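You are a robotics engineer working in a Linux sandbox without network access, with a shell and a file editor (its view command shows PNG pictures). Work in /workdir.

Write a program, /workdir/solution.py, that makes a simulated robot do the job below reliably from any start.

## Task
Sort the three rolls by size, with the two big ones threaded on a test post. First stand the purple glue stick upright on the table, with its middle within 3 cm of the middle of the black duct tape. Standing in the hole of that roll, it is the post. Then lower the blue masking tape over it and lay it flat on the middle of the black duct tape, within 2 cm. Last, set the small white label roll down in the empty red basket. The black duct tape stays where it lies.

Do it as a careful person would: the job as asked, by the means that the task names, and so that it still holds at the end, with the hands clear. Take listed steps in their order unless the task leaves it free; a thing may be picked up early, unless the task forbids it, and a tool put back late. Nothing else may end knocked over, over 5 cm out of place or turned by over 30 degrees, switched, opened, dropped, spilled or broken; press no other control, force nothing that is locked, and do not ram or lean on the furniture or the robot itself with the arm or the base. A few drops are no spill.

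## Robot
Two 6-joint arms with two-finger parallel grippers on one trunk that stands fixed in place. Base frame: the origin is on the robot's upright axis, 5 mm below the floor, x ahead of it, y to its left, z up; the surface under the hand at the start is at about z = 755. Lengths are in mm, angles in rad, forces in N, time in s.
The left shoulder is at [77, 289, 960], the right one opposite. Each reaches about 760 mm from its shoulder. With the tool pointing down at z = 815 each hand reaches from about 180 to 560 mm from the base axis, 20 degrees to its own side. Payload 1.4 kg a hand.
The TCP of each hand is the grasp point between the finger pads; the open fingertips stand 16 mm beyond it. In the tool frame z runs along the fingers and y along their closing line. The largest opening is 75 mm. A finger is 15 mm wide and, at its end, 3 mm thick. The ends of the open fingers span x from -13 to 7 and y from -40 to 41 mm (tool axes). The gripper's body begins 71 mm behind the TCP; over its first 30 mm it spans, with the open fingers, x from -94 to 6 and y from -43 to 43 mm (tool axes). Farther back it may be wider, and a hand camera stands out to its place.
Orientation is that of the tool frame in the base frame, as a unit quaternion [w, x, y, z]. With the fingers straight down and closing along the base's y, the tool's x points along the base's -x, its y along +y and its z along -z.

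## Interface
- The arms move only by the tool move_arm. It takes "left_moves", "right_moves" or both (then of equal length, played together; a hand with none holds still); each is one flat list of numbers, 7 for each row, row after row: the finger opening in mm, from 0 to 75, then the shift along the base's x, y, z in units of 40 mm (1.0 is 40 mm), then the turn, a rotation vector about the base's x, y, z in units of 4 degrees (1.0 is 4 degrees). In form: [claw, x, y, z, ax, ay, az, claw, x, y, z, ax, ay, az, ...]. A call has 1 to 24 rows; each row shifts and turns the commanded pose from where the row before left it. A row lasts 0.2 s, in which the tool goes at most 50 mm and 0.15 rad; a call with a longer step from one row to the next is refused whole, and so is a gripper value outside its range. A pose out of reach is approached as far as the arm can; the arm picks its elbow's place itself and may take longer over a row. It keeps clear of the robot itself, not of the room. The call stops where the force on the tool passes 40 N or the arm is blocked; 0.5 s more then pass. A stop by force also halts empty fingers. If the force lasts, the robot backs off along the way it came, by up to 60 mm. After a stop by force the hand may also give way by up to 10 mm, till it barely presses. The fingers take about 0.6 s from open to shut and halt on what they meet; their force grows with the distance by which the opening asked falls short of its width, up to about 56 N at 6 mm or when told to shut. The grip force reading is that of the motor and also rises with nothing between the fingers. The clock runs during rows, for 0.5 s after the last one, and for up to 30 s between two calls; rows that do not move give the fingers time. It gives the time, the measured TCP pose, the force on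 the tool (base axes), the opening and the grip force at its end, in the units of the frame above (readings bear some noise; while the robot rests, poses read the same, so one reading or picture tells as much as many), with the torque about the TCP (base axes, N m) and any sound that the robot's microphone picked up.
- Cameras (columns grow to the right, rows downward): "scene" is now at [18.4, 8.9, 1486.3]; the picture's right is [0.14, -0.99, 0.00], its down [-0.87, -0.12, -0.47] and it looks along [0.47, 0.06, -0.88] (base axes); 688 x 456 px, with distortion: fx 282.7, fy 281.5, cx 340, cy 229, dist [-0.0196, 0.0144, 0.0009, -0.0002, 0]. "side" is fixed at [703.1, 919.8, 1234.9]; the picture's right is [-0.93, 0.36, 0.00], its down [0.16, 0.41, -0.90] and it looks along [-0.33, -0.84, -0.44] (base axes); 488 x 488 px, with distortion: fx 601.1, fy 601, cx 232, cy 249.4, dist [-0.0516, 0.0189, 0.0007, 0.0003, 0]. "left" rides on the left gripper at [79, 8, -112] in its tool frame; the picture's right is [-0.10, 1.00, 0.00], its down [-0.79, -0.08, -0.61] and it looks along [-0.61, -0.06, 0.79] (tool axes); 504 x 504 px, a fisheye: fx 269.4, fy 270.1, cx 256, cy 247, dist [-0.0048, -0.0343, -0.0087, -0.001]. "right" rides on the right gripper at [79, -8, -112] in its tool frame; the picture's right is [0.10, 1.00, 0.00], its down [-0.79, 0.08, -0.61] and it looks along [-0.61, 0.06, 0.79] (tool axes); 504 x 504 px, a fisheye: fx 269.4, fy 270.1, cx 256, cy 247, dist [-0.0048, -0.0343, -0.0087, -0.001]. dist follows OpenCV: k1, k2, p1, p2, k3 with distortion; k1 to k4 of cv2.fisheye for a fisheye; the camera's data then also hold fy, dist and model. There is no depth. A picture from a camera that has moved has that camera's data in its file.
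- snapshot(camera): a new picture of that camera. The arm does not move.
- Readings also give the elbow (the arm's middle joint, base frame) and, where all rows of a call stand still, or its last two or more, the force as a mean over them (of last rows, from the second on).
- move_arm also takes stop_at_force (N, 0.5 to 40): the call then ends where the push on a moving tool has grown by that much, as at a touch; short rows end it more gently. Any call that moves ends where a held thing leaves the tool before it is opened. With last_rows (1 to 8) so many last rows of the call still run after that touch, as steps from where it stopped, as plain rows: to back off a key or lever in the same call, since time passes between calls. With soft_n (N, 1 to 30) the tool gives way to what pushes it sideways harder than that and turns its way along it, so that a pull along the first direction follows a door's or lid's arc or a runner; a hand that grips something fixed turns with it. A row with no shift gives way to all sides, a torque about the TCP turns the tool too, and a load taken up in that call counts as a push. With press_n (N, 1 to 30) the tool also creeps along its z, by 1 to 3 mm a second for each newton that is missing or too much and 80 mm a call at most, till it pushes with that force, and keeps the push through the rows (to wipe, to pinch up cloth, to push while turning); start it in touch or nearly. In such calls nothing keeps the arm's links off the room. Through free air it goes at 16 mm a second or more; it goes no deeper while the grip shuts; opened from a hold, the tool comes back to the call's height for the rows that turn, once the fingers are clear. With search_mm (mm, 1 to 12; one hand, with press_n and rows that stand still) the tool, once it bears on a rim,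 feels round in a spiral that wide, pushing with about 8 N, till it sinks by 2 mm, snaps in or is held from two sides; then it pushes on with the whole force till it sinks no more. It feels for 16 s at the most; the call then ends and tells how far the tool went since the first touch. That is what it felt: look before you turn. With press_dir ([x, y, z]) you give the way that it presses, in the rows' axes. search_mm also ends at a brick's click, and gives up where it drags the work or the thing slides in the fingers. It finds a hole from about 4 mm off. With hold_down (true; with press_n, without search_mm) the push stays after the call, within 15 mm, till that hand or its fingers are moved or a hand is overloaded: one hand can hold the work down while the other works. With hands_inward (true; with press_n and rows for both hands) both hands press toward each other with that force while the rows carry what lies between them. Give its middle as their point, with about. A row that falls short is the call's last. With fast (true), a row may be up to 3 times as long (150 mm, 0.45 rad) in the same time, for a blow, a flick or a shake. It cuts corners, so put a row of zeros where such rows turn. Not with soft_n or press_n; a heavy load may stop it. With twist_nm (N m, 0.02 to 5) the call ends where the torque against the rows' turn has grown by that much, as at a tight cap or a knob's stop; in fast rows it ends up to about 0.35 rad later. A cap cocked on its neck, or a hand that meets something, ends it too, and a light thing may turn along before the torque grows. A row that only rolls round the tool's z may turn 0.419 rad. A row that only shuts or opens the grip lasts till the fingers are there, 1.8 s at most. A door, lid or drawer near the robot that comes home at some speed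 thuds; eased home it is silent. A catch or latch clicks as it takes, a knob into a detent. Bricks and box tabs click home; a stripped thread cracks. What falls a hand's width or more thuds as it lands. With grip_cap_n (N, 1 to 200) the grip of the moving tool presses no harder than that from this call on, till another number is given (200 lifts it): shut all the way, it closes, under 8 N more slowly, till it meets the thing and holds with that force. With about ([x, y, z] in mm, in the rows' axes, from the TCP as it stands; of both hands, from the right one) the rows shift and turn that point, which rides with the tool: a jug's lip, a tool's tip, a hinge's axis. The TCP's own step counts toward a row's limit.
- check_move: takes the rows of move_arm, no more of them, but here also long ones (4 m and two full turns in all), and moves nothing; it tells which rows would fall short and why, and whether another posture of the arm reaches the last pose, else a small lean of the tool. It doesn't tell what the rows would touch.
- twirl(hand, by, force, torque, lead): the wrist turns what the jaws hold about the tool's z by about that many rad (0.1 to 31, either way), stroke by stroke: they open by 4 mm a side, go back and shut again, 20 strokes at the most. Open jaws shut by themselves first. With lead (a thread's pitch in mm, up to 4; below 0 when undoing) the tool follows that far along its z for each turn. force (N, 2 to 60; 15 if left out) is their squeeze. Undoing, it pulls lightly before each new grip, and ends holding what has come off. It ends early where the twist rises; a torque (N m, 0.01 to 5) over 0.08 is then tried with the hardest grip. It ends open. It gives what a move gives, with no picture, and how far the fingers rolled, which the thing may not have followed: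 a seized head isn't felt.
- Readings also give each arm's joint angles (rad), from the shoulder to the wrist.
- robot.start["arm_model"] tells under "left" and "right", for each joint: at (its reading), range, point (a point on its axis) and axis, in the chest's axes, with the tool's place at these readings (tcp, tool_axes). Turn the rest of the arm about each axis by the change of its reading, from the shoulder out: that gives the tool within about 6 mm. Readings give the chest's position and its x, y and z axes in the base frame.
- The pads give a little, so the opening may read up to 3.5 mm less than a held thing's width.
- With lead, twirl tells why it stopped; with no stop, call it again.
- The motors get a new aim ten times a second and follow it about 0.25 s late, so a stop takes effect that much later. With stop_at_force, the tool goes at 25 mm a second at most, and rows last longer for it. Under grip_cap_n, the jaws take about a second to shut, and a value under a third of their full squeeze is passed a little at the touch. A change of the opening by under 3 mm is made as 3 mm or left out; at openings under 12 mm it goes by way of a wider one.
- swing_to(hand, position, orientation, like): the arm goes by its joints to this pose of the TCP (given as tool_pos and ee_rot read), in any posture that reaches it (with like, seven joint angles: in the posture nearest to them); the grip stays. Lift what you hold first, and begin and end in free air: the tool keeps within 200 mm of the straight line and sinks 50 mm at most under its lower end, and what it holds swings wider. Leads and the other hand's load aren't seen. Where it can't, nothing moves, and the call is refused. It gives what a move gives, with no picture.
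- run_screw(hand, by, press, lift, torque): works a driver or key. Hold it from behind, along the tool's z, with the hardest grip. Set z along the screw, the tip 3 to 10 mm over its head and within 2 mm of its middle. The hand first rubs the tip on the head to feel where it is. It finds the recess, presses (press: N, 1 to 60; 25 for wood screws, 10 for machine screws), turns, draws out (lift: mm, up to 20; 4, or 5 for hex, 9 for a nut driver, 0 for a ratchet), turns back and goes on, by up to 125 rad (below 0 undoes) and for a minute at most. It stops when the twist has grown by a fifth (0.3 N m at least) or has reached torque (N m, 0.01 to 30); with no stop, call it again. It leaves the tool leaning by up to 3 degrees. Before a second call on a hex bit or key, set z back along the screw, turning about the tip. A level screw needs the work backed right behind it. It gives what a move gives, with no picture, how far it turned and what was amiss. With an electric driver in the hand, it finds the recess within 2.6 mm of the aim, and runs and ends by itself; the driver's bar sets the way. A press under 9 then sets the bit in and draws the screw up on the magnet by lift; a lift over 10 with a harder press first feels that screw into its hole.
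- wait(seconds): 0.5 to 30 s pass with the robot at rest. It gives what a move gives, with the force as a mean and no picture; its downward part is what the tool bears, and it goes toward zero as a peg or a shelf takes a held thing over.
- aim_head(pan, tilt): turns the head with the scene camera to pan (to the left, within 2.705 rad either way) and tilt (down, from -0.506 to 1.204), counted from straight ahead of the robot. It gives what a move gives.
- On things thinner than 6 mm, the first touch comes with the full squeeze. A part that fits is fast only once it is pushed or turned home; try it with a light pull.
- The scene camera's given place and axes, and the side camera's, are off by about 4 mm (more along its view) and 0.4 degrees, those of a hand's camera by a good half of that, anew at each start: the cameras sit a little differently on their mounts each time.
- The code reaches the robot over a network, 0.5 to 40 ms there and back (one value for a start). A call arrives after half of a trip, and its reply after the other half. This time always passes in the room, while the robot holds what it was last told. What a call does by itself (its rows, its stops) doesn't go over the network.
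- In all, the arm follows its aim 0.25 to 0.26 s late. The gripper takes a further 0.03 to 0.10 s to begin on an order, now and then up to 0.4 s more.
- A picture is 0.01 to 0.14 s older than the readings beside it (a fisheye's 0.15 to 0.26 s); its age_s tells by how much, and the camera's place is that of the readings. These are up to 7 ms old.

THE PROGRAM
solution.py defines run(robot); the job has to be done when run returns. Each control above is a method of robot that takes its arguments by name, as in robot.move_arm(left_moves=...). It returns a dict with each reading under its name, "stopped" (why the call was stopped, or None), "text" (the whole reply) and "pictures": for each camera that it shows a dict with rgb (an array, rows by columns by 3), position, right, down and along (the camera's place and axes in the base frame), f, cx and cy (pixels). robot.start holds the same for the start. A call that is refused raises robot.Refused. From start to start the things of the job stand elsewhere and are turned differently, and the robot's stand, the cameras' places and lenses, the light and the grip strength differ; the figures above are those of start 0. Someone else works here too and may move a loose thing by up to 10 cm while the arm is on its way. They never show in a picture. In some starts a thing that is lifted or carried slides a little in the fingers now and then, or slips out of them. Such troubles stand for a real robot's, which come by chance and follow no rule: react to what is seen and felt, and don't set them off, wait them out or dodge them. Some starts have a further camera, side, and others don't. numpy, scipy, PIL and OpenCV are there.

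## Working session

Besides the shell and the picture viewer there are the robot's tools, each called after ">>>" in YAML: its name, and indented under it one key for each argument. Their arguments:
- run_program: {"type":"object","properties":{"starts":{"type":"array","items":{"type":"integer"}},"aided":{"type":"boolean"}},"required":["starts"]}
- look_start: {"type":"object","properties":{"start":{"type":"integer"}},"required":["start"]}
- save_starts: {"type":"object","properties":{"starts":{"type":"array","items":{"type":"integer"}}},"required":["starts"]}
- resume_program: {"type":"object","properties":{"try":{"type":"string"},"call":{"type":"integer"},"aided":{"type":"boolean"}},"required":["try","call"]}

Start 0 reads:
t: 0.0
left_tool_pos: [319.6, 100.1, 967.6]
left_ee_rot: [0.003, -0.001, 1.0, 0.002]
left_force: [-0.1, -0.1, -0.1]
left_ft_torque: [0.0, -0.04, 0.02]
left_grip_width: 75.0
left_grasp_force: 0.0
left_joint angles: [0.585, 0.351, 0.0, 1.459, 1.33, 1.576, 0.585]
left_elbow: [151.9, 238.9, 1207.9]
right_tool_pos: [302.0, -142.1, 967.8]
right_ee_rot: [0.0, 0.001, 1.0, 0.004]
right_force: [-1.0, -0.2, -0.3]
right_ft_torque: [-0.02, 0.03, -0.01]
right_grip_width: 75.0
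right_grasp_force: 0.1
right_joint angles: [0.501, 0.204, 0.0, 1.648, 1.286, 1.564, 0.503]
right_elbow: [125.1, -265.0, 1218.0]
chest position: [-0.0, -0.1, 959.9]
chest axes: [[1.0, 0.0, 0.0], [0.0, 1.0, 0.0], [0.0, 0.0, 1.0]]
head pan, tilt: [0.138, 1.08]
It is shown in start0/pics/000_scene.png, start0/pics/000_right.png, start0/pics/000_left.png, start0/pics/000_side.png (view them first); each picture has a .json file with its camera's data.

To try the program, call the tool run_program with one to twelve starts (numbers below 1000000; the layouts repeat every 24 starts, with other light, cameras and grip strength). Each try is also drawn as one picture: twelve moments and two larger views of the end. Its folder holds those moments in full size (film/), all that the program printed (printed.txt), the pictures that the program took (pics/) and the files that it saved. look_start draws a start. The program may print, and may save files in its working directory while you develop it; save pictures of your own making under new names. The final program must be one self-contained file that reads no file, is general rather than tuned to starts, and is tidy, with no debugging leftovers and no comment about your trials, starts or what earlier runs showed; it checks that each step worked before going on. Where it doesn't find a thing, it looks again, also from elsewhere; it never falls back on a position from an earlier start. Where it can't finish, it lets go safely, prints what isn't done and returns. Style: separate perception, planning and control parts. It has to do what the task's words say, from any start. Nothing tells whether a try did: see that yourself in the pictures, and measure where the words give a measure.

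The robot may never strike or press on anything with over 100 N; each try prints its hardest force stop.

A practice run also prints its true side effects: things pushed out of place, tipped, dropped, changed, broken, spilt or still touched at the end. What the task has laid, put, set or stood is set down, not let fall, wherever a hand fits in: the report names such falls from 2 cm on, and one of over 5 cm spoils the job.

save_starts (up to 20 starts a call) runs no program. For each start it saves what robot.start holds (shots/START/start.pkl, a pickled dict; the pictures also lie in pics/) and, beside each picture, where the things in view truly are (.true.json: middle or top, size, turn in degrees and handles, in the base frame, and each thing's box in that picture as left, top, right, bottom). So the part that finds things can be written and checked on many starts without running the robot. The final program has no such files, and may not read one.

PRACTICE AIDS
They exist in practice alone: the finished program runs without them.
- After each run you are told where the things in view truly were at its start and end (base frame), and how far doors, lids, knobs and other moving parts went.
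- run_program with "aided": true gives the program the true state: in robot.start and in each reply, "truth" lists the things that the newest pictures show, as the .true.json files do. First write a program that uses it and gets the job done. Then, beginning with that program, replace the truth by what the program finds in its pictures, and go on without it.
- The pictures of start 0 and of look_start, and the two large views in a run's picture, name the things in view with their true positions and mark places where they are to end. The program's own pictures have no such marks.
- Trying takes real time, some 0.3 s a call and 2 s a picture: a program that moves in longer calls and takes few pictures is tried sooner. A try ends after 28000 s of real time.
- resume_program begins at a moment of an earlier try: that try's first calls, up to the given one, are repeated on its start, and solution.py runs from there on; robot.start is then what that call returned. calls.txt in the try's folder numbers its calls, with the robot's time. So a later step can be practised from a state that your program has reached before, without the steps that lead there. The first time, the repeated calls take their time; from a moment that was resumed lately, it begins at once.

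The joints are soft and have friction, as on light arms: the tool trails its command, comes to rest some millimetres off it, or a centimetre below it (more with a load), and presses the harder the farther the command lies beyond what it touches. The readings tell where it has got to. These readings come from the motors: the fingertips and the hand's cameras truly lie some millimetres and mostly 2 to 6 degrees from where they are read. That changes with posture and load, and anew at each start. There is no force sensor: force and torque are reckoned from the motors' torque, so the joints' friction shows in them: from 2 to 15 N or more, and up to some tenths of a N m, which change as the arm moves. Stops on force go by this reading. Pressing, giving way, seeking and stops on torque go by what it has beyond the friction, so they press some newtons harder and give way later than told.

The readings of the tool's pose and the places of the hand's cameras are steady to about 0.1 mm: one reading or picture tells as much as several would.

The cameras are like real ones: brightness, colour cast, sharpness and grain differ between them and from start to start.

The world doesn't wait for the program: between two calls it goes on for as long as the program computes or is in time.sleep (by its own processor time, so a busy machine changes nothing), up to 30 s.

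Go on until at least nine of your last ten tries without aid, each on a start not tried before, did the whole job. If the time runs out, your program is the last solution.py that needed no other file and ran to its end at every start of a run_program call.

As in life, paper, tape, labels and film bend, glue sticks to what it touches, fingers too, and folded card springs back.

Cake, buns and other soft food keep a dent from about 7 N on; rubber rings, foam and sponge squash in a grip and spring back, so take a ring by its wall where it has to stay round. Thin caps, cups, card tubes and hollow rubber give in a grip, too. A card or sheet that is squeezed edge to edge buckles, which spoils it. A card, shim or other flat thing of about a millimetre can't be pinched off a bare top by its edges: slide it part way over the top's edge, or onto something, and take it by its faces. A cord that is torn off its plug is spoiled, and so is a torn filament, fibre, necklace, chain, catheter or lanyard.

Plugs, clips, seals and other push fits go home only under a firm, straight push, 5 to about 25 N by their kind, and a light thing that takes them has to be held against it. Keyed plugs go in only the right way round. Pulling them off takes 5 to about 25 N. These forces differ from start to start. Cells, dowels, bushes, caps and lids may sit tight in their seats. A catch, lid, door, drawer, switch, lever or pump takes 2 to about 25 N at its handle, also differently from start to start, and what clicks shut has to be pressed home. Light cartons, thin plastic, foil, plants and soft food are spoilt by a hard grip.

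```bash
cd /workdir; ls -laR . | head -50; cat start0/pics/*.json; nproc; python3 -V
```

```text
.:
total 16
drwxr-xr-x  4 agent agent 4096 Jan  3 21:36 .
drwxr-xr-x 22 root  root  4096 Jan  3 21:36 ..
drwxr-xr-x  2 agent agent 4096 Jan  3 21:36 pics
drwxr-xr-x  3 agent agent 4096 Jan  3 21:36 start0

./pics:
total 8
drwxr-xr-x 2 agent agent 4096 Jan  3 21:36 .
drwxr-xr-x 4 agent agent 4096 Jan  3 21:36 ..

./start0:
total 12
drwxr-xr-x 3 agent agent 4096 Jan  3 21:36 .
drwxr-xr-x 4 agent agent 4096 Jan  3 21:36 ..
drwxr-xr-x 2 agent agent 4096 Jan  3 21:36 pics

./start0/pics:
total 1352
drwxr-xr-x 2 agent agent   4096 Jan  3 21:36 .
drwxr-xr-x 3 agent agent   4096 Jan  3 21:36 ..
-rw-r--r-- 1 agent agent    274 Jan  1  1970 000_left.json
-rw-r--r-- 1 agent agent 310329 Jan  1  1970 000_left.png
-rw-r--r-- 1 agent agent    272 Jan  1  1970 000_right.json
-rw-r--r-- 1 agent agent 279166 Jan  1  1970 000_right.png
-rw-r--r-- 1 agent agent    271 Jan  1  1970 000_scene.json
-rw-r--r-- 1 agent agent 378672 Jan  1  1970 000_scene.png
-rw-r--r-- 1 agent agent    273 Jan  1  1970 000_side.json
-rw-r--r-- 1 agent agent 381576 Jan  1  1970 000_side.png
{"position": [239.5, 106.6, 1080.3], "right": [0.0977, 0.9952, 0.0033], "down": [0.7852, -0.0791, 0.6143], "along": [0.6116, -0.0574, -0.789], "f": 269.4, "cx": 256.0, "cy": 247.0, "fy": 270.1, "dist": [-0.0048, -0.0343, -0.0087, -0.001], "model": "fisheye", "age_s": 0.187}{"position": [223.0, -149.5, 1079.8], "right": [-0.0945, 0.9955, 0.0078], "down": [0.7884, 0.07, 0.6112], "along": [0.6079, 0.064, -0.7915], "f": 269.4, "cx": 256.0, "cy": 247.0, "fy": 270.1, "dist": [-0.0048, -0.0343, -0.0087, -0.001], "model": "fisheye", "age_s": 0.187}{"position": [18.4, 8.9, 1486.3], "right": [0.1366, -0.9906, 0.0], "down": [-0.874, -0.1205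, -0.4708], "along": [0.4663, 0.0643, -0.8823], "f": 282.7, "cx": 340.0, "cy": 229.0, "fy": 281.5, "dist": [-0.0196, 0.0144, 0.0009, -0.0002, 0], "model": "radial", "age_s": 0.049}{"position": [703.1, 919.8, 1234.9], "right": [-0.9323, 0.3618, 0.0], "down": [0.1581, 0.4075, -0.8994], "along": [-0.3254, -0.8385, -0.4371], "f": 601.1, "cx": 232.0, "cy": 249.4, "fy": 601.0, "dist": [-0.0516, 0.0189, 0.0007, 0.0003, 0], "model": "radial", "age_s": 0.07}2
Python 3.13.15
```

View /workdir/start0/pics/000_scene.png

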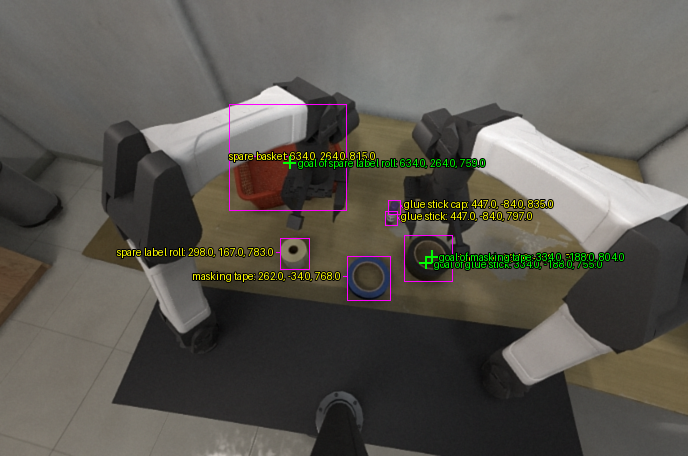

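View /workdir/start0/pics/000_right.png

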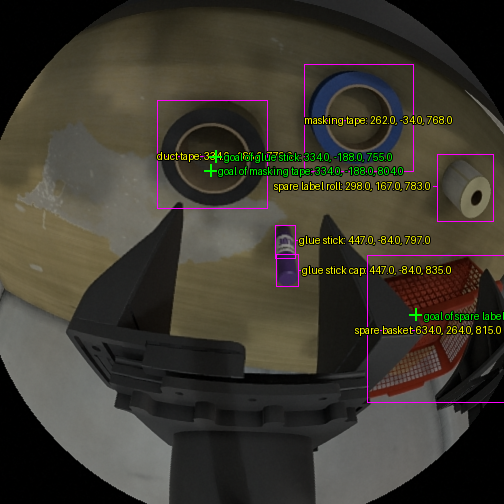

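View /workdir/start0/pics/000_left.png

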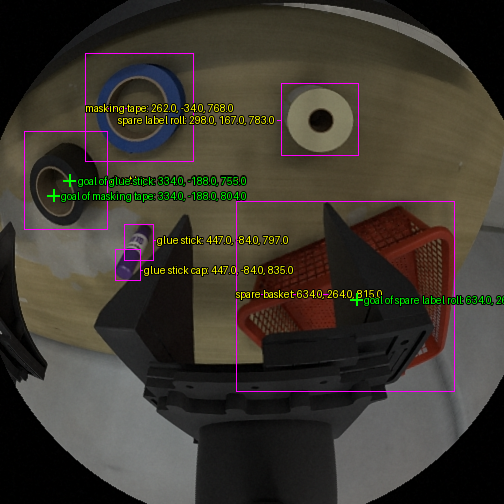

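View /workdir/start0/pics/000_side.png

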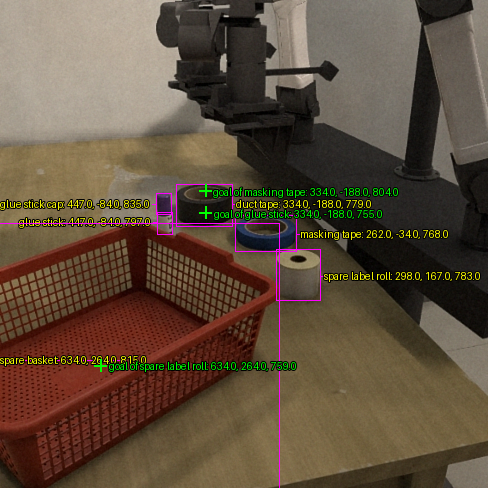

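>>> save_starts:
  starts: [0,1,2,3,4,5,6,7,8,9,10,11,12,13,14,15,16,17,18,19]

```text
shots/0: start.pkl, pics/000_scene.true.json, pics/000_right.true.json, pics/000_left.true.json, pics/000_side.true.json
shots/1: start.pkl, pics/000_scene.true.json, pics/000_right.true.json, pics/000_left.true.json, pics/000_side.true.json
shots/2: start.pkl, pics/000_scene.true.json, pics/000_right.true.json, pics/000_left.true.json, pics/000_side.true.json
shots/3: start.pkl, pics/000_scene.true.json, pics/000_right.true.json, pics/000_left.true.json, pics/000_side.true.json
shots/4: start.pkl, pics/000_scene.true.json, pics/000_right.true.json, pics/000_left.true.json, pics/000_side.true.json
shots/5: start.pkl, pics/000_scene.true.json, pics/000_right.true.json, pics/000_left.true.json, pics/000_side.true.json
shots/6: start.pkl, pics/000_scene.true.json, pics/000_right.true.json, pics/000_left.true.json, pics/000_side.true.json
shots/7: start.pkl, pics/000_scene.true.json, pics/000_right.true.json, pics/000_left.true.json, pics/000_side.true.json
shots/8: start.pkl, pics/000_scene.true.json, pics/000_right.true.json, pics/000_left.true.json, pics/000_side.true.json
shots/9: start.pkl, pics/000_scene.true.json, pics/000_right.true.json, pics/000_left.true.json, pics/000_side.true.json
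shots/10: start.pkl, pics/000_scene.true.json, pics/000_right.true.json, pics/000_left.true.json, pics/000_side.true.json
shots/11: start.pkl, pics/000_scene.true.json, pics/000_right.true.json, pics/000_left.true.json, pics/000_side.true.json
shots/12: start.pkl, pics/000_scene.true.json, pics/000_right.true.json, pics/000_left.true.json, pics/000_side.true.json
shots/13: start.pkl, pics/000_scene.true.json, pics/000_right.true.json, pics/000_left.true.json, pics/000_side.true.json
shots/14: start.pkl, pics/000_scene.true.json, pics/000_right.true.json, pics/000_left.true.json, pics/000_side.true.json
shots/15: start.pkl, pics/000_scene.true.json, pics/000_right.true.json, pics/000_left.true.json, pics/000_side.true.json
shots/16: start.pkl, pics/000_scene.true.json, pics/000_right.true.json, pics/000_left.true.json, pics/000_side.true.json
shots/17: start.pkl, pics/000_scene.true.json, pics/000_right.true.json, pics/000_left.true.json, pics/000_side.true.json
shots/18: start.pkl, pics/000_scene.true.json, pics/000_right.true.json, pics/000_left.true.json, pics/000_side.true.json
shots/19: start.pkl, pics/000_scene.true.json, pics/000_right.true.json, pics/000_left.true.json, pics/000_side.true.json
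```

```bash
cd /workdir; ls shots/0 shots/0/pics; cat shots/0/pics/000_scene.true.json; echo; python3 -c "
import pickle,numpy as np
d=pickle.load(open('shots/0/start.pkl','rb'))
for k,v in d.items():
    if k=='pictures':
        for c,p in v.items(): print(c,{a:(b.shape if a=='rgb' else b) for a,b in p.items()})
    else: print(k,repr(v))
"
```

```text
shots/0:
pics
start.pkl

shots/0/pics:
000_left.json
000_left.png
000_left.true.json
000_right.json
000_right.png
000_right.true.json
000_scene.json
000_scene.png
000_scene.true.json
000_side.json
000_side.png
000_side.true.json
{"time_s": 0.0, "things": [{"name": "glue stick", "centre": [447.0, -84.0, 797.0], "size": [24.0, 24.0, 84.0], "yaw": -97.0, "tilt": 0, "foot_top_z": [755.0, 839.0], "box": [385, 211, 397, 225]}, {"name": "sorting table", "top": [500.0, -172.0, 755.0], "size": [1340.0, 715.0], "yaw": -97.0}, {"name": "masking tape", "centre": [262.0, -34.0, 768.0], "size": [112.0, 112.0, 25.0], "yaw": 69.0, "tilt": 0, "foot_top_z": [755.0, 780.0], "box": [347, 256, 390, 300]}, {"name": "duct tape", "centre": [334.0, -188.0, 779.0], "size": [115.0, 115.0, 48.0], "yaw": -97.0, "tilt": 0, "foot_top_z": [755.0, 803.0], "box": [404, 235, 452, 281]}, {"name": "spare label roll", "centre": [298.0, 167.0, 783.0], "size": [68.0, 68.0, 56.0], "yaw": -117.0, "tilt": 0, "foot_top_z": [755.0, 811.0], "box": [280, 238, 309, 269]}, {"name": "spare basket", "top": [634.0, 264.0, 759.0], "size": [320.0, 244.0], "yaw": -156.0}, {"name": "glue stick cap", "centre": [447.0, -84.0, 835.0], "size": [24.0, 24.0, 34.0], "yaw": -97.0, "tilt": 0, "foot_top_z": [818.0, 852.0], "box": [388, 200, 400, 214]}, {"name": "spare basket", "centre": [634.0, 264.0, 815.0], "size": [394.0, 314.0, 120.0], "yaw": -156.0, "tilt": 0, "foot_top_z": [755.0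, 875.0], "box": [229, 104, 346, 210]}]}
stopped None
text 't: 0.0\nleft_tool_pos: [319.6, 100.1, 967.6]\nleft_ee_rot: [0.003, -0.001, 1.0, 0.002]\nleft_force: [-0.1, -0.1, -0.1]\nleft_ft_torque: [0.0, -0.04, 0.02]\nleft_grip_width: 75.0\nleft_grasp_force: 0.0\nleft_joint angles: [0.585, 0.351, 0.0, 1.459, 1.33, 1.576, 0.585]\nleft_elbow: [151.9, 238.9, 1207.9]\nright_tool_pos: [302.0, -142.1, 967.8]\nright_ee_rot: [0.0, 0.001, 1.0, 0.004]\nright_force: [-1.0, -0.2, -0.3]\nright_ft_torque: [-0.02, 0.03, -0.01]\nright_grip_width: 75.0\nright_grasp_force: 0.1\nright_joint angles: [0.501, 0.204, 0.0, 1.648, 1.286, 1.564, 0.503]\nright_elbow: [125.1, -265.0, 1218.0]\nchest position: [-0.0, -0.1, 959.9]\nchest axes: [[1.0, 0.0, 0.0], [0.0, 1.0, 0.0], [0.0, 0.0, 1.0]]\nhead pan, tilt: [0.138, 1.08]'
t 0.0
left_tool_pos [319.6, 100.1, 967.6]
left_ee_rot [0.003, -0.001, 1.0, 0.002]
left_force [-0.1, -0.1, -0.1]
left_ft_torque [0.0, -0.04, 0.02]
left_grip_width 75.0
left_grasp_force 0.0
left_joint angles [0.585, 0.351, 0.0, 1.459, 1.33, 1.576, 0.585]
left_elbow [151.9, 238.9, 1207.9]
right_tool_pos [302.0, -142.1, 967.8]
right_ee_rot [0.0, 0.001, 1.0, 0.004]
right_force [-1.0, -0.2, -0.3]
right_ft_torque [-0.02, 0.03, -0.01]
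right_grip_width 75.0
right_grasp_force 0.1
right_joint angles [0.501, 0.204, 0.0, 1.648, 1.286, 1.564, 0.503]
right_elbow [125.1, -265.0, 1218.0]
chest position [-0.0, -0.1, 959.9]
chest axes [[1.0, 0.0, 0.0], [0.0, 1.0, 0.0], [0.0, 0.0, 1.0]]
head pan, tilt [0.138, 1.08]
scene {'position': array([  18.4,    8.9, 1486.3]), 'right': array([ 0.1366, -0.9906,  0.    ]), 'down': array([-0.874 , -0.1205, -0.4708]), 'along': array([ 0.4663,  0.0643, -0.8823]), 'f': 282.7, 'cx': 340.0, 'cy': 229.0, 'fy': 281.5, 'dist': array([-0.0196,  0.0144,  0.0009, -0.0002,  0.    ]), 'model': 'radial', 'age_s': 0.049, 'rgb': (456, 688, 3)}
right {'position': array([ 223. , -149.5, 1079.8]), 'right': array([-0.0945,  0.9955,  0.0078]), 'down': array([0.7884, 0.07  , 0.6112]), 'along': array([ 0.6079,  0.064 , -0.7915]), 'f': 269.4, 'cx': 256.0, 'cy': 247.0, 'fy': 270.1, 'dist': array([-0.0048, -0.0343, -0.0087, -0.001 ]), 'model': 'fisheye', 'age_s': 0.187, 'rgb': (504, 504, 3)}
left {'position': array([ 239.5,  106.6, 1080.3]), 'right': array([0.0977, 0.9952, 0.0033]), 'down': array([ 0.7852, -0.0791,  0.6143]), 'along': array([ 0.6116, -0.0574, -0.789 ]), 'f': 269.4, 'cx': 256.0, 'cy': 247.0, 'fy': 270.1, 'dist': array([-0.0048, -0.0343, -0.0087, -0.001 ]), 'model': 'fisheye', 'age_s': 0.187, 'rgb': (504, 504, 3)}
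side {'position': array([ 703.1,  919.8, 1234.9]), 'right': array([-0.9323,  0.3618,  0.    ]), 'down': array([ 0.1581,  0.4075, -0.8994]), 'along': array([-0.3254, -0.8385, -0.4371]), 'f': 601.1, 'cx': 232.0, 'cy': 249.4, 'fy': 601.0, 'dist': array([-0.0516,  0.0189,  0.0007,  0.0003,  0.    ]), 'model': 'radial', 'age_s': 0.07, 'rgb': (488, 488, 3)}
arm_model {'left': {'at': [0.58381, 0.35099, 0.0, 1.45875, 1.32977, 1.57621, 0.58486], 'range': [[-2.58309, 3.01942], [-1.53589, 2.05949], [0.0, 0.0], [0.03491, 3.05433], [-1.53589, 1.53589], [0.03491, 3.10669], [-2.05949, 2.05949]], 'point': [[60.0, 300.0, -40.9], [76.7, 289.0, 0.0], [76.7, 289.0, 0.0], [152.4, 238.9, 247.9], [362.9, 99.9, 248.2], [396.0, 78.0, 174.3], [363.2, 99.9, 138.9]], 'axis': [[0.0, 0.0, -1.0], [0.5512, 0.8344, 0.0], [0.0, 0.0, 0.0], [0.5512, 0.8344, 0.0], [0.5512, 0.8344, 0.0], [0.8344, -0.5512, 0.0022], [-0.0048, -0.0033, 1.0]], 'slides': [False, False, False, False, False, False, False], 'tcp': [319.8, 100.3, 7.7], 'tool_axes': [[-1.0, -0.001, -0.0048], [-0.001, 1.0, 0.0033], [0.0048, 0.0033, -1.0]]}, 'right': {'at': [0.50091, 0.2049, 0.0, 1.64742, 1.28561, 1.56364, 0.50318], 'range': [[-2.58309, 3.01942], [-1.53589, 2.05949], [0.0, 0.0], [0.03491, 3.05433], [-1.53589, 1.53589], [0.03491, 3.10669], [-2.05949, 2.05949]], 'point': [[60.0, -300.0, -40.9], [77.5, -290.4, 0.0], [77.5, -290.4, 0.0], [124.7, -264.6, 258.5], [345.7, -143.5, 248.1], [380.6, -124.4, 174.2], [346.0, -143.1, 138.8]], 'axis': [[0.0, 0.0, 1.0], [-0.4803, 0.8771, 0.0], [0.0, 0.0, 0.0], [-0.4803, 0.8771, 0.0], [-0.4803, 0.8771, 0.0], [-0.8771, -0.4803, -0.0037], [-0.0002, 0.008, -1.0]], 'slides': [False, False, False, False, False, False, False], 'tcp': [301.9, -142.0, 7.8], 'tool_axes': [[-1.0, 0.0021, 0.0002], [0.0021, 1.0, 0.008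], [-0.0002, 0.008, -1.0]]}}
```

```bash
cd /workdir; python3 -c "
import json,glob
for s in range(20):
    T={}
    for f in glob.glob(f'shots/{s}/pics/*.true.json'):
        j=json.load(open(f))
        for t in (j if isinstance(j,list) else j['things']):
            T[t['name']]=t
    print(s)
    for k in sorted(T): print('   ',{a:b for a,b in T[k].items() if a!='box'})
" | head -150
```

```text
0
    {'name': 'duct tape', 'centre': [334.0, -188.0, 779.0], 'size': [115.0, 115.0, 48.0], 'yaw': -97.0, 'tilt': 0, 'foot_top_z': [755.0, 803.0]}
    {'name': 'glue stick', 'centre': [447.0, -84.0, 797.0], 'size': [24.0, 24.0, 84.0], 'yaw': -97.0, 'tilt': 0, 'foot_top_z': [755.0, 839.0]}
    {'name': 'glue stick cap', 'centre': [447.0, -84.0, 835.0], 'size': [24.0, 24.0, 34.0], 'yaw': -97.0, 'tilt': 0, 'foot_top_z': [818.0, 852.0]}
    {'name': 'masking tape', 'centre': [262.0, -34.0, 768.0], 'size': [112.0, 112.0, 25.0], 'yaw': 69.0, 'tilt': 0, 'foot_top_z': [755.0, 780.0]}
    {'name': 'sorting table', 'top': [500.0, -172.0, 755.0], 'size': [1340.0, 715.0], 'yaw': -97.0}
    {'name': 'spare basket', 'centre': [634.0, 264.0, 815.0], 'size': [394.0, 314.0, 120.0], 'yaw': -156.0, 'tilt': 0, 'foot_top_z': [755.0, 875.0]}
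    {'name': 'spare label roll', 'centre': [298.0, 167.0, 783.0], 'size': [68.0, 68.0, 56.0], 'yaw': -117.0, 'tilt': 0, 'foot_top_z': [755.0, 811.0]}
1
    {'name': 'duct tape', 'centre': [451.0, -129.0, 781.0], 'size': [115.0, 115.0, 48.0], 'yaw': -96.0, 'tilt': 0, 'foot_top_z': [757.0, 805.0]}
    {'name': 'glue stick', 'centre': [505.0, -26.0, 799.0], 'size': [24.0, 24.0, 84.0], 'yaw': -96.0, 'tilt': 0, 'foot_top_z': [757.0, 841.0]}
    {'name': 'glue stick cap', 'centre': [505.0, -26.0, 837.0], 'size': [24.0, 24.0, 34.0], 'yaw': -96.0, 'tilt': 0, 'foot_top_z': [820.0, 854.0]}
    {'name': 'left drawer of the table', 'centre': [410.0, 157.0, 662.0], 'handles': [[220.0, 176.0, 672.0]], 'moves': 'slides', 'axis': [-1.0, 0.1, 0.0], 'now': 0.0, 'shut_open': [0.0, 310.0]}
    {'name': 'masking tape', 'centre': [290.0, -114.0, 770.0], 'size': [112.0, 112.0, 25.0], 'yaw': 132.0, 'tilt': 0, 'foot_top_z': [757.0, 782.0]}
    {'name': 'sorting table', 'top': [555.0, -158.0, 757.0], 'size': [1340.0, 715.0], 'yaw': -96.0}
    {'name': 'spare basket', 'centre': [685.0, 245.0, 817.0], 'size': [394.0, 314.0, 120.0], 'yaw': 162.0, 'tilt': 0, 'foot_top_z': [757.0, 877.0]}
    {'name': 'spare label roll', 'centre': [288.0, 279.0, 785.0], 'size': [68.0, 68.0, 56.0], 'yaw': -136.0, 'tilt': 0, 'foot_top_z': [757.0, 813.0]}
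2
    {'name': 'duct tape', 'centre': [577.0, -203.0, 767.0], 'size': [115.0, 115.0, 48.0], 'yaw': -93.0, 'tilt': 0, 'foot_top_z': [743.0, 791.0]}
    {'name': 'glue stick', 'centre': [539.0, -71.0, 785.0], 'size': [24.0, 24.0, 84.0], 'yaw': -93.0, 'tilt': 0, 'foot_top_z': [743.0, 827.0]}
    {'name': 'glue stick cap', 'centre': [539.0, -71.0, 823.0], 'size': [24.0, 24.0, 34.0], 'yaw': -93.0, 'tilt': 0, 'foot_top_z': [806.0, 840.0]}
    {'name': 'left drawer of the table', 'centre': [446.0, 280.0, 648.0], 'handles': [[256.0, 290.0, 658.0]], 'moves': 'slides', 'axis': [-1.0, 0.05, 0.0], 'now': 0.0, 'shut_open': [0.0, 310.0]}
    {'name': 'masking tape', 'centre': [311.0, -148.0, 756.0], 'size': [112.0, 112.0, 25.0], 'yaw': 34.0, 'tilt': 0, 'foot_top_z': [743.0, 768.0]}
    {'name': 'right drawer of the table', 'centre': [414.0, -319.0, 648.0], 'handles': [[223.0, -309.0, 658.0]], 'moves': 'slides', 'axis': [-1.0, 0.05, 0.0], 'now': 0.0, 'shut_open': [0.0, 310.0]}
    {'name': 'sorting table', 'top': [604.0, -29.0, 743.0], 'size': [1340.0, 715.0], 'yaw': -93.0}
    {'name': 'spare basket', 'centre': [709.0, 188.0, 803.0], 'size': [394.0, 314.0, 120.0], 'yaw': -72.0, 'tilt': 0, 'foot_top_z': [743.0, 863.0]}
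    {'name': 'spare label roll', 'centre': [317.0, 210.0, 771.0], 'size': [68.0, 68.0, 56.0], 'yaw': -137.0, 'tilt': 0, 'foot_top_z': [743.0, 799.0]}
3
    {'name': 'duct tape', 'centre': [515.0, -124.0, 770.0], 'size': [115.0, 115.0, 48.0], 'yaw': -91.0, 'tilt': 0, 'foot_top_z': [746.0, 794.0]}
    {'name': 'glue stick', 'centre': [445.0, -18.0, 788.0], 'size': [24.0, 24.0, 84.0], 'yaw': -91.0, 'tilt': 0, 'foot_top_z': [746.0, 830.0]}
    {'name': 'glue stick cap', 'centre': [445.0, -18.0, 826.0], 'size': [24.0, 24.0, 34.0], 'yaw': -91.0, 'tilt': 0, 'foot_top_z': [809.0, 843.0]}
    {'name': 'masking tape', 'centre': [285.0, -22.0, 759.0], 'size': [112.0, 112.0, 25.0], 'yaw': -49.0, 'tilt': 0, 'foot_top_z': [746.0, 771.0]}
    {'name': 'sorting table', 'top': [506.0, -96.0, 746.0], 'size': [1340.0, 715.0], 'yaw': -91.0}
    {'name': 'spare basket', 'centre': [652.0, 259.0, 806.0], 'size': [394.0, 314.0, 120.0], 'yaw': 113.0, 'tilt': 0, 'foot_top_z': [746.0, 866.0]}
    {'name': 'spare label roll', 'centre': [260.0, 229.0, 774.0], 'size': [68.0, 68.0, 56.0], 'yaw': -127.0, 'tilt': 0, 'foot_top_z': [746.0, 802.0]}
4
    {'name': 'duct tape', 'centre': [373.0, -272.0, 783.0], 'size': [115.0, 115.0, 48.0], 'yaw': -95.0, 'tilt': 0, 'foot_top_z': [759.0, 807.0]}
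    {'name': 'glue stick', 'centre': [433.0, -185.0, 801.0], 'size': [24.0, 24.0, 84.0], 'yaw': -95.0, 'tilt': 0, 'foot_top_z': [759.0, 843.0]}
    {'name': 'glue stick cap', 'centre': [433.0, -185.0, 839.0], 'size': [24.0, 24.0, 34.0], 'yaw': -95.0, 'tilt': 0, 'foot_top_z': [822.0, 856.0]}
    {'name': 'masking tape', 'centre': [239.0, -283.0, 771.0], 'size': [112.0, 112.0, 25.0], 'yaw': 81.0, 'tilt': 0, 'foot_top_z': [759.0, 784.0]}
    {'name': 'sorting table', 'top': [501.0, -125.0, 759.0], 'size': [1340.0, 715.0], 'yaw': -95.0}
    {'name': 'spare basket', 'centre': [556.0, 162.0, 819.0], 'size': [394.0, 314.0, 120.0], 'yaw': -10.0, 'tilt': 0, 'foot_top_z': [759.0, 879.0]}
    {'name': 'spare label roll', 'centre': [276.0, 109.0, 787.0], 'size': [68.0, 68.0, 56.0], 'yaw': -83.0, 'tilt': 0, 'foot_top_z': [759.0, 815.0]}
5
    {'name': 'duct tape', 'centre': [477.0, -272.0, 778.0], 'size': [115.0, 115.0, 48.0], 'yaw': -96.0, 'tilt': 0, 'foot_top_z': [754.0, 802.0]}
    {'name': 'glue stick', 'centre': [445.0, -187.0, 796.0], 'size': [24.0, 24.0, 84.0], 'yaw': -96.0, 'tilt': 0, 'foot_top_z': [754.0, 838.0]}
    {'name': 'glue stick cap', 'centre': [445.0, -187.0, 834.0], 'size': [24.0, 24.0, 34.0], 'yaw': -96.0, 'tilt': 0, 'foot_top_z': [817.0, 851.0]}
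    {'name': 'masking tape', 'centre': [219.0, -251.0, 766.0], 'size': [112.0, 112.0, 25.0], 'yaw': -163.0, 'tilt': 0, 'foot_top_z': [754.0, 779.0]}
    {'name': 'sorting table', 'top': [513.0, -140.0, 754.0], 'size': [1340.0, 715.0], 'yaw': -96.0}
    {'name': 'spare basket', 'centre': [599.0, 113.0, 814.0], 'size': [394.0, 314.0, 120.0], 'yaw': -68.0, 'tilt': 0, 'foot_top_z': [754.0, 874.0]}
    {'name': 'spare label roll', 'centre': [252.0, -26.0, 782.0], 'size': [68.0, 68.0, 56.0], 'yaw': -59.0, 'tilt': 0, 'foot_top_z': [754.0, 810.0]}
6
    {'name': 'duct tape', 'centre': [565.0, -244.0, 765.0], 'size': [115.0, 115.0, 48.0], 'yaw': -96.0, 'tilt': 0, 'foot_top_z': [741.0, 789.0]}
    {'name': 'glue stick', 'centre': [483.0, -135.0, 784.0], 'size': [24.0, 24.0, 84.0], 'yaw': -96.0, 'tilt': 0, 'foot_top_z': [741.0, 826.0]}
    {'name': 'glue stick cap', 'centre': [483.0, -135.0, 822.0], 'size': [24.0, 24.0, 34.0], 'yaw': -96.0, 'tilt': 0, 'foot_top_z': [805.0, 838.0]}
    {'name': 'left drawer of the table', 'centre': [406.0, 217.0, 647.0], 'handles': [[216.0, 237.0, 657.0]], 'moves': 'slides', 'axis': [-0.99, 0.1, 0.0], 'now': 0.0, 'shut_open': [0.0, 310.0]}
    {'name': 'masking tape', 'centre': [269.0, -106.0, 754.0], 'size': [112.0, 112.0, 25.0], 'yaw': -124.0, 'tilt': 0, 'foot_top_z': [741.0, 766.0]}
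    {'name': 'sorting table', 'top': [550.0, -99.0, 742.0], 'size': [1340.0, 715.0], 'yaw': -96.0}
    {'name': 'spare label roll', 'centre': [374.0, 167.0, 769.0], 'size': [68.0, 68.0, 56.0], 'yaw': 107.0, 'tilt': 0, 'foot_top_z': [741.0, 797.0]}
7
    {'name': 'duct tape', 'centre': [435.0, -125.0, 773.0], 'size': [115.0, 115.0, 48.0], 'yaw': -87.0, 'tilt': 0, 'foot_top_z': [749.0, 797.0]}
    {'name': 'glue stick', 'centre': [592.0, -20.0, 791.0], 'size': [24.0, 24.0, 84.0], 'yaw': -87.0, 'tilt': 0, 'foot_top_z': [749.0, 833.0]}
    {'name': 'glue stick cap', 'centre': [592.0, -20.0, 829.0], 'size': [24.0, 24.0, 34.0], 'yaw': -87.0, 'tilt': 0, 'foot_top_z': [812.0, 846.0]}
    {'name': 'masking tape', 'centre': [306.0, 55.0, 762.0], 'size': [112.0, 112.0, 25.0], 'yaw': -172.0, 'tilt': 0, 'foot_top_z': [749.0, 774.0]}
    {'name': 'sorting table', 'top': [522.0, -44.0, 749.0], 'size': [1340.0, 715.0], 'yaw': -87.0}
    {'name': 'spare basket', 'centre': [683.0, 304.0, 809.0], 'size': [394.0, 314.0, 120.0], 'yaw': 93.0, 'tilt': 0, 'foot_top_z': [749.0, 869.0]}
    {'name': 'spare label roll', 'centre': [423.0, 276.0, 777.0], 'size': [68.0, 68.0, 56.0], 'yaw': 171.0, 'tilt': 0, 'foot_top_z': [749.0, 805.0]}
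8
    {'name': 'duct tape', 'centre': [413.0, -258.0, 768.0], 'size': [115.0, 115.0, 48.0], 'yaw': -93.0, 'tilt': 0, 'foot_top_z': [744.0, 792.0]}
    {'name': 'glue stick', 'centre': [563.0, -94.0, 786.0], 'size': [24.0, 24.0, 84.0], 'yaw': -93.0, 'tilt': 0, 'foot_top_z': [744.0, 828.0]}
    {'name': 'glue stick cap', 'centre': [563.0, -94.0, 824.0], 'size': [24.0, 24.0, 34.0], 'yaw': -93.0, 'tilt': 0, 'foot_top_z': [807.0, 841.0]}
    {'name': 'left drawer of the table', 'centre': [462.0, 108.0, 649.0], 'handles': [[272.0, 119.0, 659.0]], 'moves': 'slides', 'axis': [-1.0, 0.06, 0.0], 'now': 0.0, 'shut_open': [0.0, 310.0]}
    {'name': 'masking tape', 'centre': [392.0, -33.0, 757.0], 'size': [112.0, 112.0, 25.0], 'yaw': 88.0, 'tilt': 0, 'foot_top_z': [744.0, 769.0]}
    {'name': 'right drawer of the table', 'centre': [427.0, -491.0, 649.0], 'handles': [[237.0, -480.0, 659.0]], 'moves': 'slides', 'axis': [-1.0, 0.06, 0.0], 'now': 0.0, 'shut_open': [0.0, 310.0]}
    {'name': 'sorting table', 'top': [619.0, -202.0, 744.0], 'size': [1340.0, 715.0], 'yaw': -93.0}
    {'name': 'spare basket', 'top': [645.0, 262.0, 748.0], 'size': [320.0, 244.0], 'yaw': -28.0}
    {'name': 'spare label roll', 'centre': [292.0, 97.0, 772.0], 'size': [68.0, 68.0, 56.0], 'yaw': 147.0, 'tilt': 0, 'foot_top_z': [744.0, 800.0]}
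9
    {'name': 'duct tape', 'centre': [508.0, -295.0, 772.0], 'size': [115.0, 115.0, 48.0], 'yaw': -96.0, 'tilt': 0, 'foot_top_z': [748.0, 796.0]}
    {'name': 'glue stick', 'centre': [448.0, -177.0, 790.0], 'size': [24.0, 24.0, 84.0], 'yaw': -96.0, 'tilt': 0, 'foot_top_z': [748.0, 832.0]}
    {'name': 'glue stick cap', 'centre': [448.0, -177.0, 828.0], 'size': [24.0, 24.0, 34.0], 'yaw': -96.0, 'tilt': 0, 'foot_top_z': [811.0, 845.0]}
    {'name': 'masking tape', 'centre': [267.0, -146.0, 760.0], 'size': [112.0, 112.0, 25.0], 'yaw': 97.0, 'tilt': 0, 'foot_top_z': [748.0, 773.0]}
    {'name': 'sorting table', 'top': [516.0, -123.0, 748.0], 'size': [1340.0, 715.0], 'yaw': -96.0}
    {'name': 'spare basket', 'centre': [563.0, 162.0, 808.0], 'size': [394.0, 314.0, 120.0], 'yaw': -72.0, 'tilt': 0, 'foot_top_z': [748.0, 868.0]}
    {'name': 'spare label roll', 'centre': [260.0, 111.0, 776.0], 'size': [68.0, 68.0, 56.0], 'yaw': 34.0, 'tilt': 0, 'foot_top_z': [748.0, 804.0]}
10
    {'name': 'duct tape', 'centre': [329.0, -172.0, 765.0], 'size': [115.0, 115.0, 48.0], 'yaw': -95.0, 'tilt': 0, 'foot_top_z': [741.0, 789.0]}
    {'name': 'glue stick', 'centre': [466.0, 42.0, 783.0], 'size': [24.0, 24.0, 84.0], 'yaw': -95.0, 'tilt': 0, 'foot_top_z': [741.0, 825.0]}
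    {'name': 'glue stick cap', 'centre': [466.0, 42.0, 821.0], 'size': [24.0, 24.0, 34.0], 'yaw': -95.0, 'tilt': 0, 'foot_top_z': [804.0, 838.0]}
    {'name': 'masking tape', 'centre': [259.0, 77.0, 753.0], 'size': [112.0, 112.0, 25.0], 'yaw': -136.0, 'tilt': 0, 'foot_top_z': [741.0, 766.0]}
    {'name': 'sorting table', 'top': [513.0, -145.0, 741.0], 'size': [1340.0, 715.0], 'yaw': -95.0}
    {'name': 'spare basket', 'centre': [592.0, 416.0, 801.0], 'size': [394.0, 314.0, 120.0], 'yaw': 179.0, 'tilt': 0, 'foot_top_z': [741.0, 861.0]}
    {'name': 'spare label roll', 'centre': [309.0, 360.0, 769.0], 'size': [68.0, 68.0, 56.0], 'yaw': 67.0, 'tilt': 0, 'foot_top_z': [741.0, 797.0]}
11
    {'name': 'duct tape', 'centre': [592.0, -310.0, 776.0], 'size': [115.0, 115.0, 48.0], 'yaw': -93.0, 'tilt': 0, 'foot_top_z': [752.0, 800.0]}
    {'name': 'glue stick', 'centre': [516.0, -135.0, 794.0], 'size': [24.0, 24.0, 84.0], 'yaw': -93.0, 'tilt': 0, 'foot_top_z': [752.0, 836.0]}
    {'name': 'glue stick cap', 'centre': [516.0, -135.0, 832.0], 'size': [24.0, 24.0, 34.0], 'yaw': -93.0, 'tilt': 0, 'foot_top_z': [815.0, 849.0]}
    {'name': 'masking tape', 'centre': [314.0, -115.0, 764.0], 'size': [112.0, 112.0, 25.0], 'yaw': 39.0, 'tilt': 0, 'foot_top_z': [752.0, 777.0]}
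    {'name': 'sorting table', 'top': [501.0, -154.0, 752.0], 'size': [1340.0, 715.0], 'yaw': -93.0}
    {'name': 'spare basket', 'centre': [580.0, 161.0, 812.0], 'size': [394.0, 314.0, 120.0], 'yaw': 168.0, 'tilt': 0, 'foot_top_z': [752.0, 872.0]}
    {'name': 'spare label roll', 'centre': [299.0, 157.0, 780.0], 'size': [68.0, 68.0, 56.0], 'yaw': 112.0, 'tilt': 0, 'foot_top_z': [752.0, 808.0]}
12
    {'name': 'duct tape', 'centre': [380.0, -231.0, 767.0], 'size': [115.0, 115.0, 48.0], 'yaw': -96.0, 'tilt': 0, 'foot_top_z': [743.0, 791.0]}
    {'name': 'glue stick', 'centre': [461.0, -40.0, 785.0], 'size': [24.0, 24.0, 84.0], 'yaw': -96.0, 'tilt': 0, 'foot_top_z': [743.0, 827.0]}
    {'name': 'glue stick cap', 'centre': [461.0, -40.0, 823.0], 'size': [24.0, 24.0, 34.0], 'yaw': -96.0, 'tilt': 0, 'foot_top_z': [806.0, 840.0]}
    {'name': 'masking tape', 'centre': [344.0, -29.0, 756.0], 'size': [112.0, 112.0, 25.0], 'yaw': 70.0, 'tilt': 0, 'foot_top_z': [743.0, 768.0]}
    {'name': 'sorting table', 'top': [518.0, -99.0, 743.0], 'size': [1340.0, 715.0], 'yaw': -96.0}
    {'name': 'spare basket', 'centre': [627.0, 326.0, 803.0], 'size': [394.0, 314.0, 120.0], 'yaw': 99.0, 'tilt': 0, 'foot_top_z': [743.0, 863.0]}
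    {'name': 'spare label roll', 'centre': [320.0, 208.0, 771.0], 'size': [68.0, 68.0, 56.0], 'yaw': -159.0, 'tilt': 0, 'foot_top_z': [743.0, 799.0]}
13
    {'name': 'duct tape', 'centre': [559.0, -90.0, 778.0], 'size': [115.0, 115.0, 48.0], 'yaw': -85.0, 'tilt': 0, 'foot_top_z': [754.0, 802.0]}
    {'name': 'glue stick', 'centre': [551.0, 10.0, 796.0], 'size': [24.0, 24.0, 84.0], 'yaw': -85.0, 'tilt': 0, 'foot_top_z': [754.0, 838.0]}
    {'name': 'glue stick cap', 'centre': [551.0, 10.0, 834.0], 'size': [24.0, 24.0, 34.0], 'yaw': -85.0, 'tilt': 0, 'foot_top_z': [817.0, 851.0]}
    {'name': 'masking tape', 'centre': [297.0, -56.0, 766.0], 'size': [112.0, 112.0, 25.0], 'yaw': 71.0, 'tilt': 0, 'foot_top_z': [754.0, 779.0]}
    {'name': 'sorting table', 'top': [514.0, -13.0, 754.0], 'size': [1340.0, 715.0], 'yaw': -85.0}
    {'name': 'spare basket', 'centre': [636.0, 349.0, 814.0], 'size': [394.0, 314.0, 120.0], 'yaw': 87.0, 'tilt': 0, 'foot_top_z': [754.0, 874.0]}
    {'name': 'spare label roll', 'centre': [359.0, 206.0, 782.0], 'size': [68.0, 68.0, 56.0], 'yaw': 57.0, 'tilt': 0, 'foot_top_z': [754.0, 810.0]}
14
    {'name': 'duct tape', 'centre': [254.0, -109.0, 782.0], 'size': [115.0, 115.0, 48.0], 'yaw': -86.0, 'tilt': 0, 'foot_top_z': [758.0, 806.0]}
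    {'name': 'glue stick', 'centre': [430.0, 2.0, 800.0], 'size': [24.0, 24.0, 84.0], 'yaw': -86.0, 'tilt': 0, 'foot_top_z': [758.0, 842.0]}
    {'name': 'glue stick cap', 'centre': [430.0, 2.0, 838.0], 'size': [24.0, 24.0, 34.0], 'yaw': -86.0, 'tilt': 0, 'foot_top_z': [821.0, 855.0]}
    {'name': 'masking tape', 'centre': [236.0, 64.0, 770.0], 'size': [112.0, 112.0, 25.0], 'yaw': -89.0, 'tilt': 0, 'foot_top_z': [758.0, 783.0]}
    {'name': 'right drawer of the table', 'centre': [413.0, -320.0, 663.0], 'handles': [[222.0, -332.0, 673.0]], 'moves': 'slides', 'axis': [-1.0, -0.06, 0.0], 'now': 0.0, 'shut_open': [0.0, 310.0]}
    {'name': 'sorting table', 'top': [568.0, -10.0, 758.0], 'size': [1340.0, 715.0], 'yaw': -86.0}
    {'name': 'spare basket', 'centre': [581.0, 348.0, 818.0], 'size': [394.0, 314.0, 120.0], 'yaw': -143.0, 'tilt': 0, 'foot_top_z': [758.0, 878.0]}
    {'name': 'spare label roll', 'centre': [246.0, 256.0, 786.0], 'size': [68.0, 68.0, 56.0], 'yaw': -59.0, 'tilt': 0, 'foot_top_z': [758.0, 814.0]}
15
    {'name': 'duct tape', 'centre': [352.0, -261.0, 772.0], 'size': [115.0, 115.0, 48.0], 'yaw': -86.0, 'tilt': 0, 'foot_top_z': [748.0, 796.0]}
    {'name': 'glue stick', 'centre': [481.0, -117.0, 790.0], 'size': [24.0, 24.0, 84.0], 'yaw': -86.0, 'tilt': 0, 'foot_top_z': [748.0, 832.0]}
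    {'name': 'glue stick cap', 'centre': [481.0, -117.0, 828.0], 'size': [24.0, 24.0, 34.0], 'yaw': -86.0, 'tilt': 0, 'foot_top_z': [811.0, 845.0]}
    {'name': 'masking tape', 'centre': [285.0, -90.0, 760.0], 'size': [112.0, 112.0, 25.0], 'yaw': -61.0, 'tilt': 0, 'foot_top_z': [748.0, 773.0]}
    {'name': 'sorting table', 'top': [540.0, -65.0, 748.0], 'size': [1340.0, 715.0], 'yaw': -86.0}
    {'name': 'spare basket', 'top': [670.0, 182.0, 752.0], 'size': [320.0, 244.0], 'yaw': -28.0}
    {'name': 'spare label roll', 'centre': [245.0, 72.0, 776.0], 'size': [68.0, 68.0, 56.0], 'yaw': 27.0, 'tilt': 0, 'foot_top_z': [748.0, 804.0]}
16
    {'name': 'duct tape', 'centre': [431.0, -286.0, 777.0], 'size': [115.0, 115.0, 48.0], 'yaw': -85.0, 'tilt': 0, 'foot_top_z': [753.0, 801.0]}
    {'name': 'glue stick', 'centre': [510.0, -135.0, 795.0], 'size': [24.0, 24.0, 84.0], 'yaw': -85.0, 'tilt': 0, 'foot_top_z': [753.0, 837.0]}
    {'name': 'glue stick cap', 'centre': [510.0, -135.0, 833.0], 'size': [24.0, 24.0, 34.0], 'yaw': -85.0, 'tilt': 0, 'foot_top_z': [816.0, 850.0]}
    {'name': 'masking tape', 'centre': [366.0, -138.0, 765.0], 'size': [112.0, 112.0, 25.0], 'yaw': -70.0, 'tilt': 0, 'foot_top_z': [753.0, 778.0]}
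    {'name': 'sorting table', 'top': [568.0, -85.0, 753.0], 'size': [1340.0, 715.0], 'yaw': -85.0}
    {'name': 'spare basket', 'centre': [650.0, 178.0, 813.0], 'size': [394.0, 314.0, 120.0], 'yaw': -160.0, 'tilt': 0, 'foot_top_z': [753.0, 873.0]}
    {'name': 'spare label roll', 'centre': [323.0, 10.0, 781.0], 'size': [68.0, 68.0, 56.0], 'yaw': 117.0, 'tilt': 0, 'foot_top_z': [753.0, 809.0]}
17
    {'name': 'duct tape', 'centre': [392.0, -81.0, 767.0], 'size': [115.0, 115.0, 48.0], 'yaw': -96.0, 'tilt': 0, 'foot_top_z': [743.0, 791.0]}
    {'name': 'glue stick', 'centre': [445.0, 63.0, 785.0], 'size': [24.0, 24.0, 84.0], 'yaw': -96.0, 'tilt': 0, 'foot_top_z': [743.0, 827.0]}
    {'name': 'glue stick cap', 'centre': [445.0, 63.0, 823.0], 'size': [24.0, 24.0, 34.0], 'yaw': -96.0, 'tilt': 0, 'foot_top_z': [806.0, 840.0]}
    {'name': 'masking tape', 'centre': [253.0, -46.0, 755.0], 'size': [112.0, 112.0, 25.0], 'yaw': -98.0, 'tilt': 0, 'foot_top_z': [743.0, 768.0]}
    {'name': 'sorting table', 'top': [490.0, -126.0, 743.0], 'size': [1340.0, 715.0], 'yaw': -96.0}
    {'name': 'spare basket', 'centre': [650.0, 352.0, 803.0], 'size': [394.0, 314.0, 120.0], 'yaw': 138.0, 'tilt': 0, 'foot_top_z': [743.0, 863.0]}
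    {'name': 'spare label roll', 'centre': [329.0, 275.0, 771.0], 'size': [68.0, 68.0, 56.0], 'yaw': -88.0, 'tilt': 0, 'foot_top_z': [743.0, 799.0]}
```

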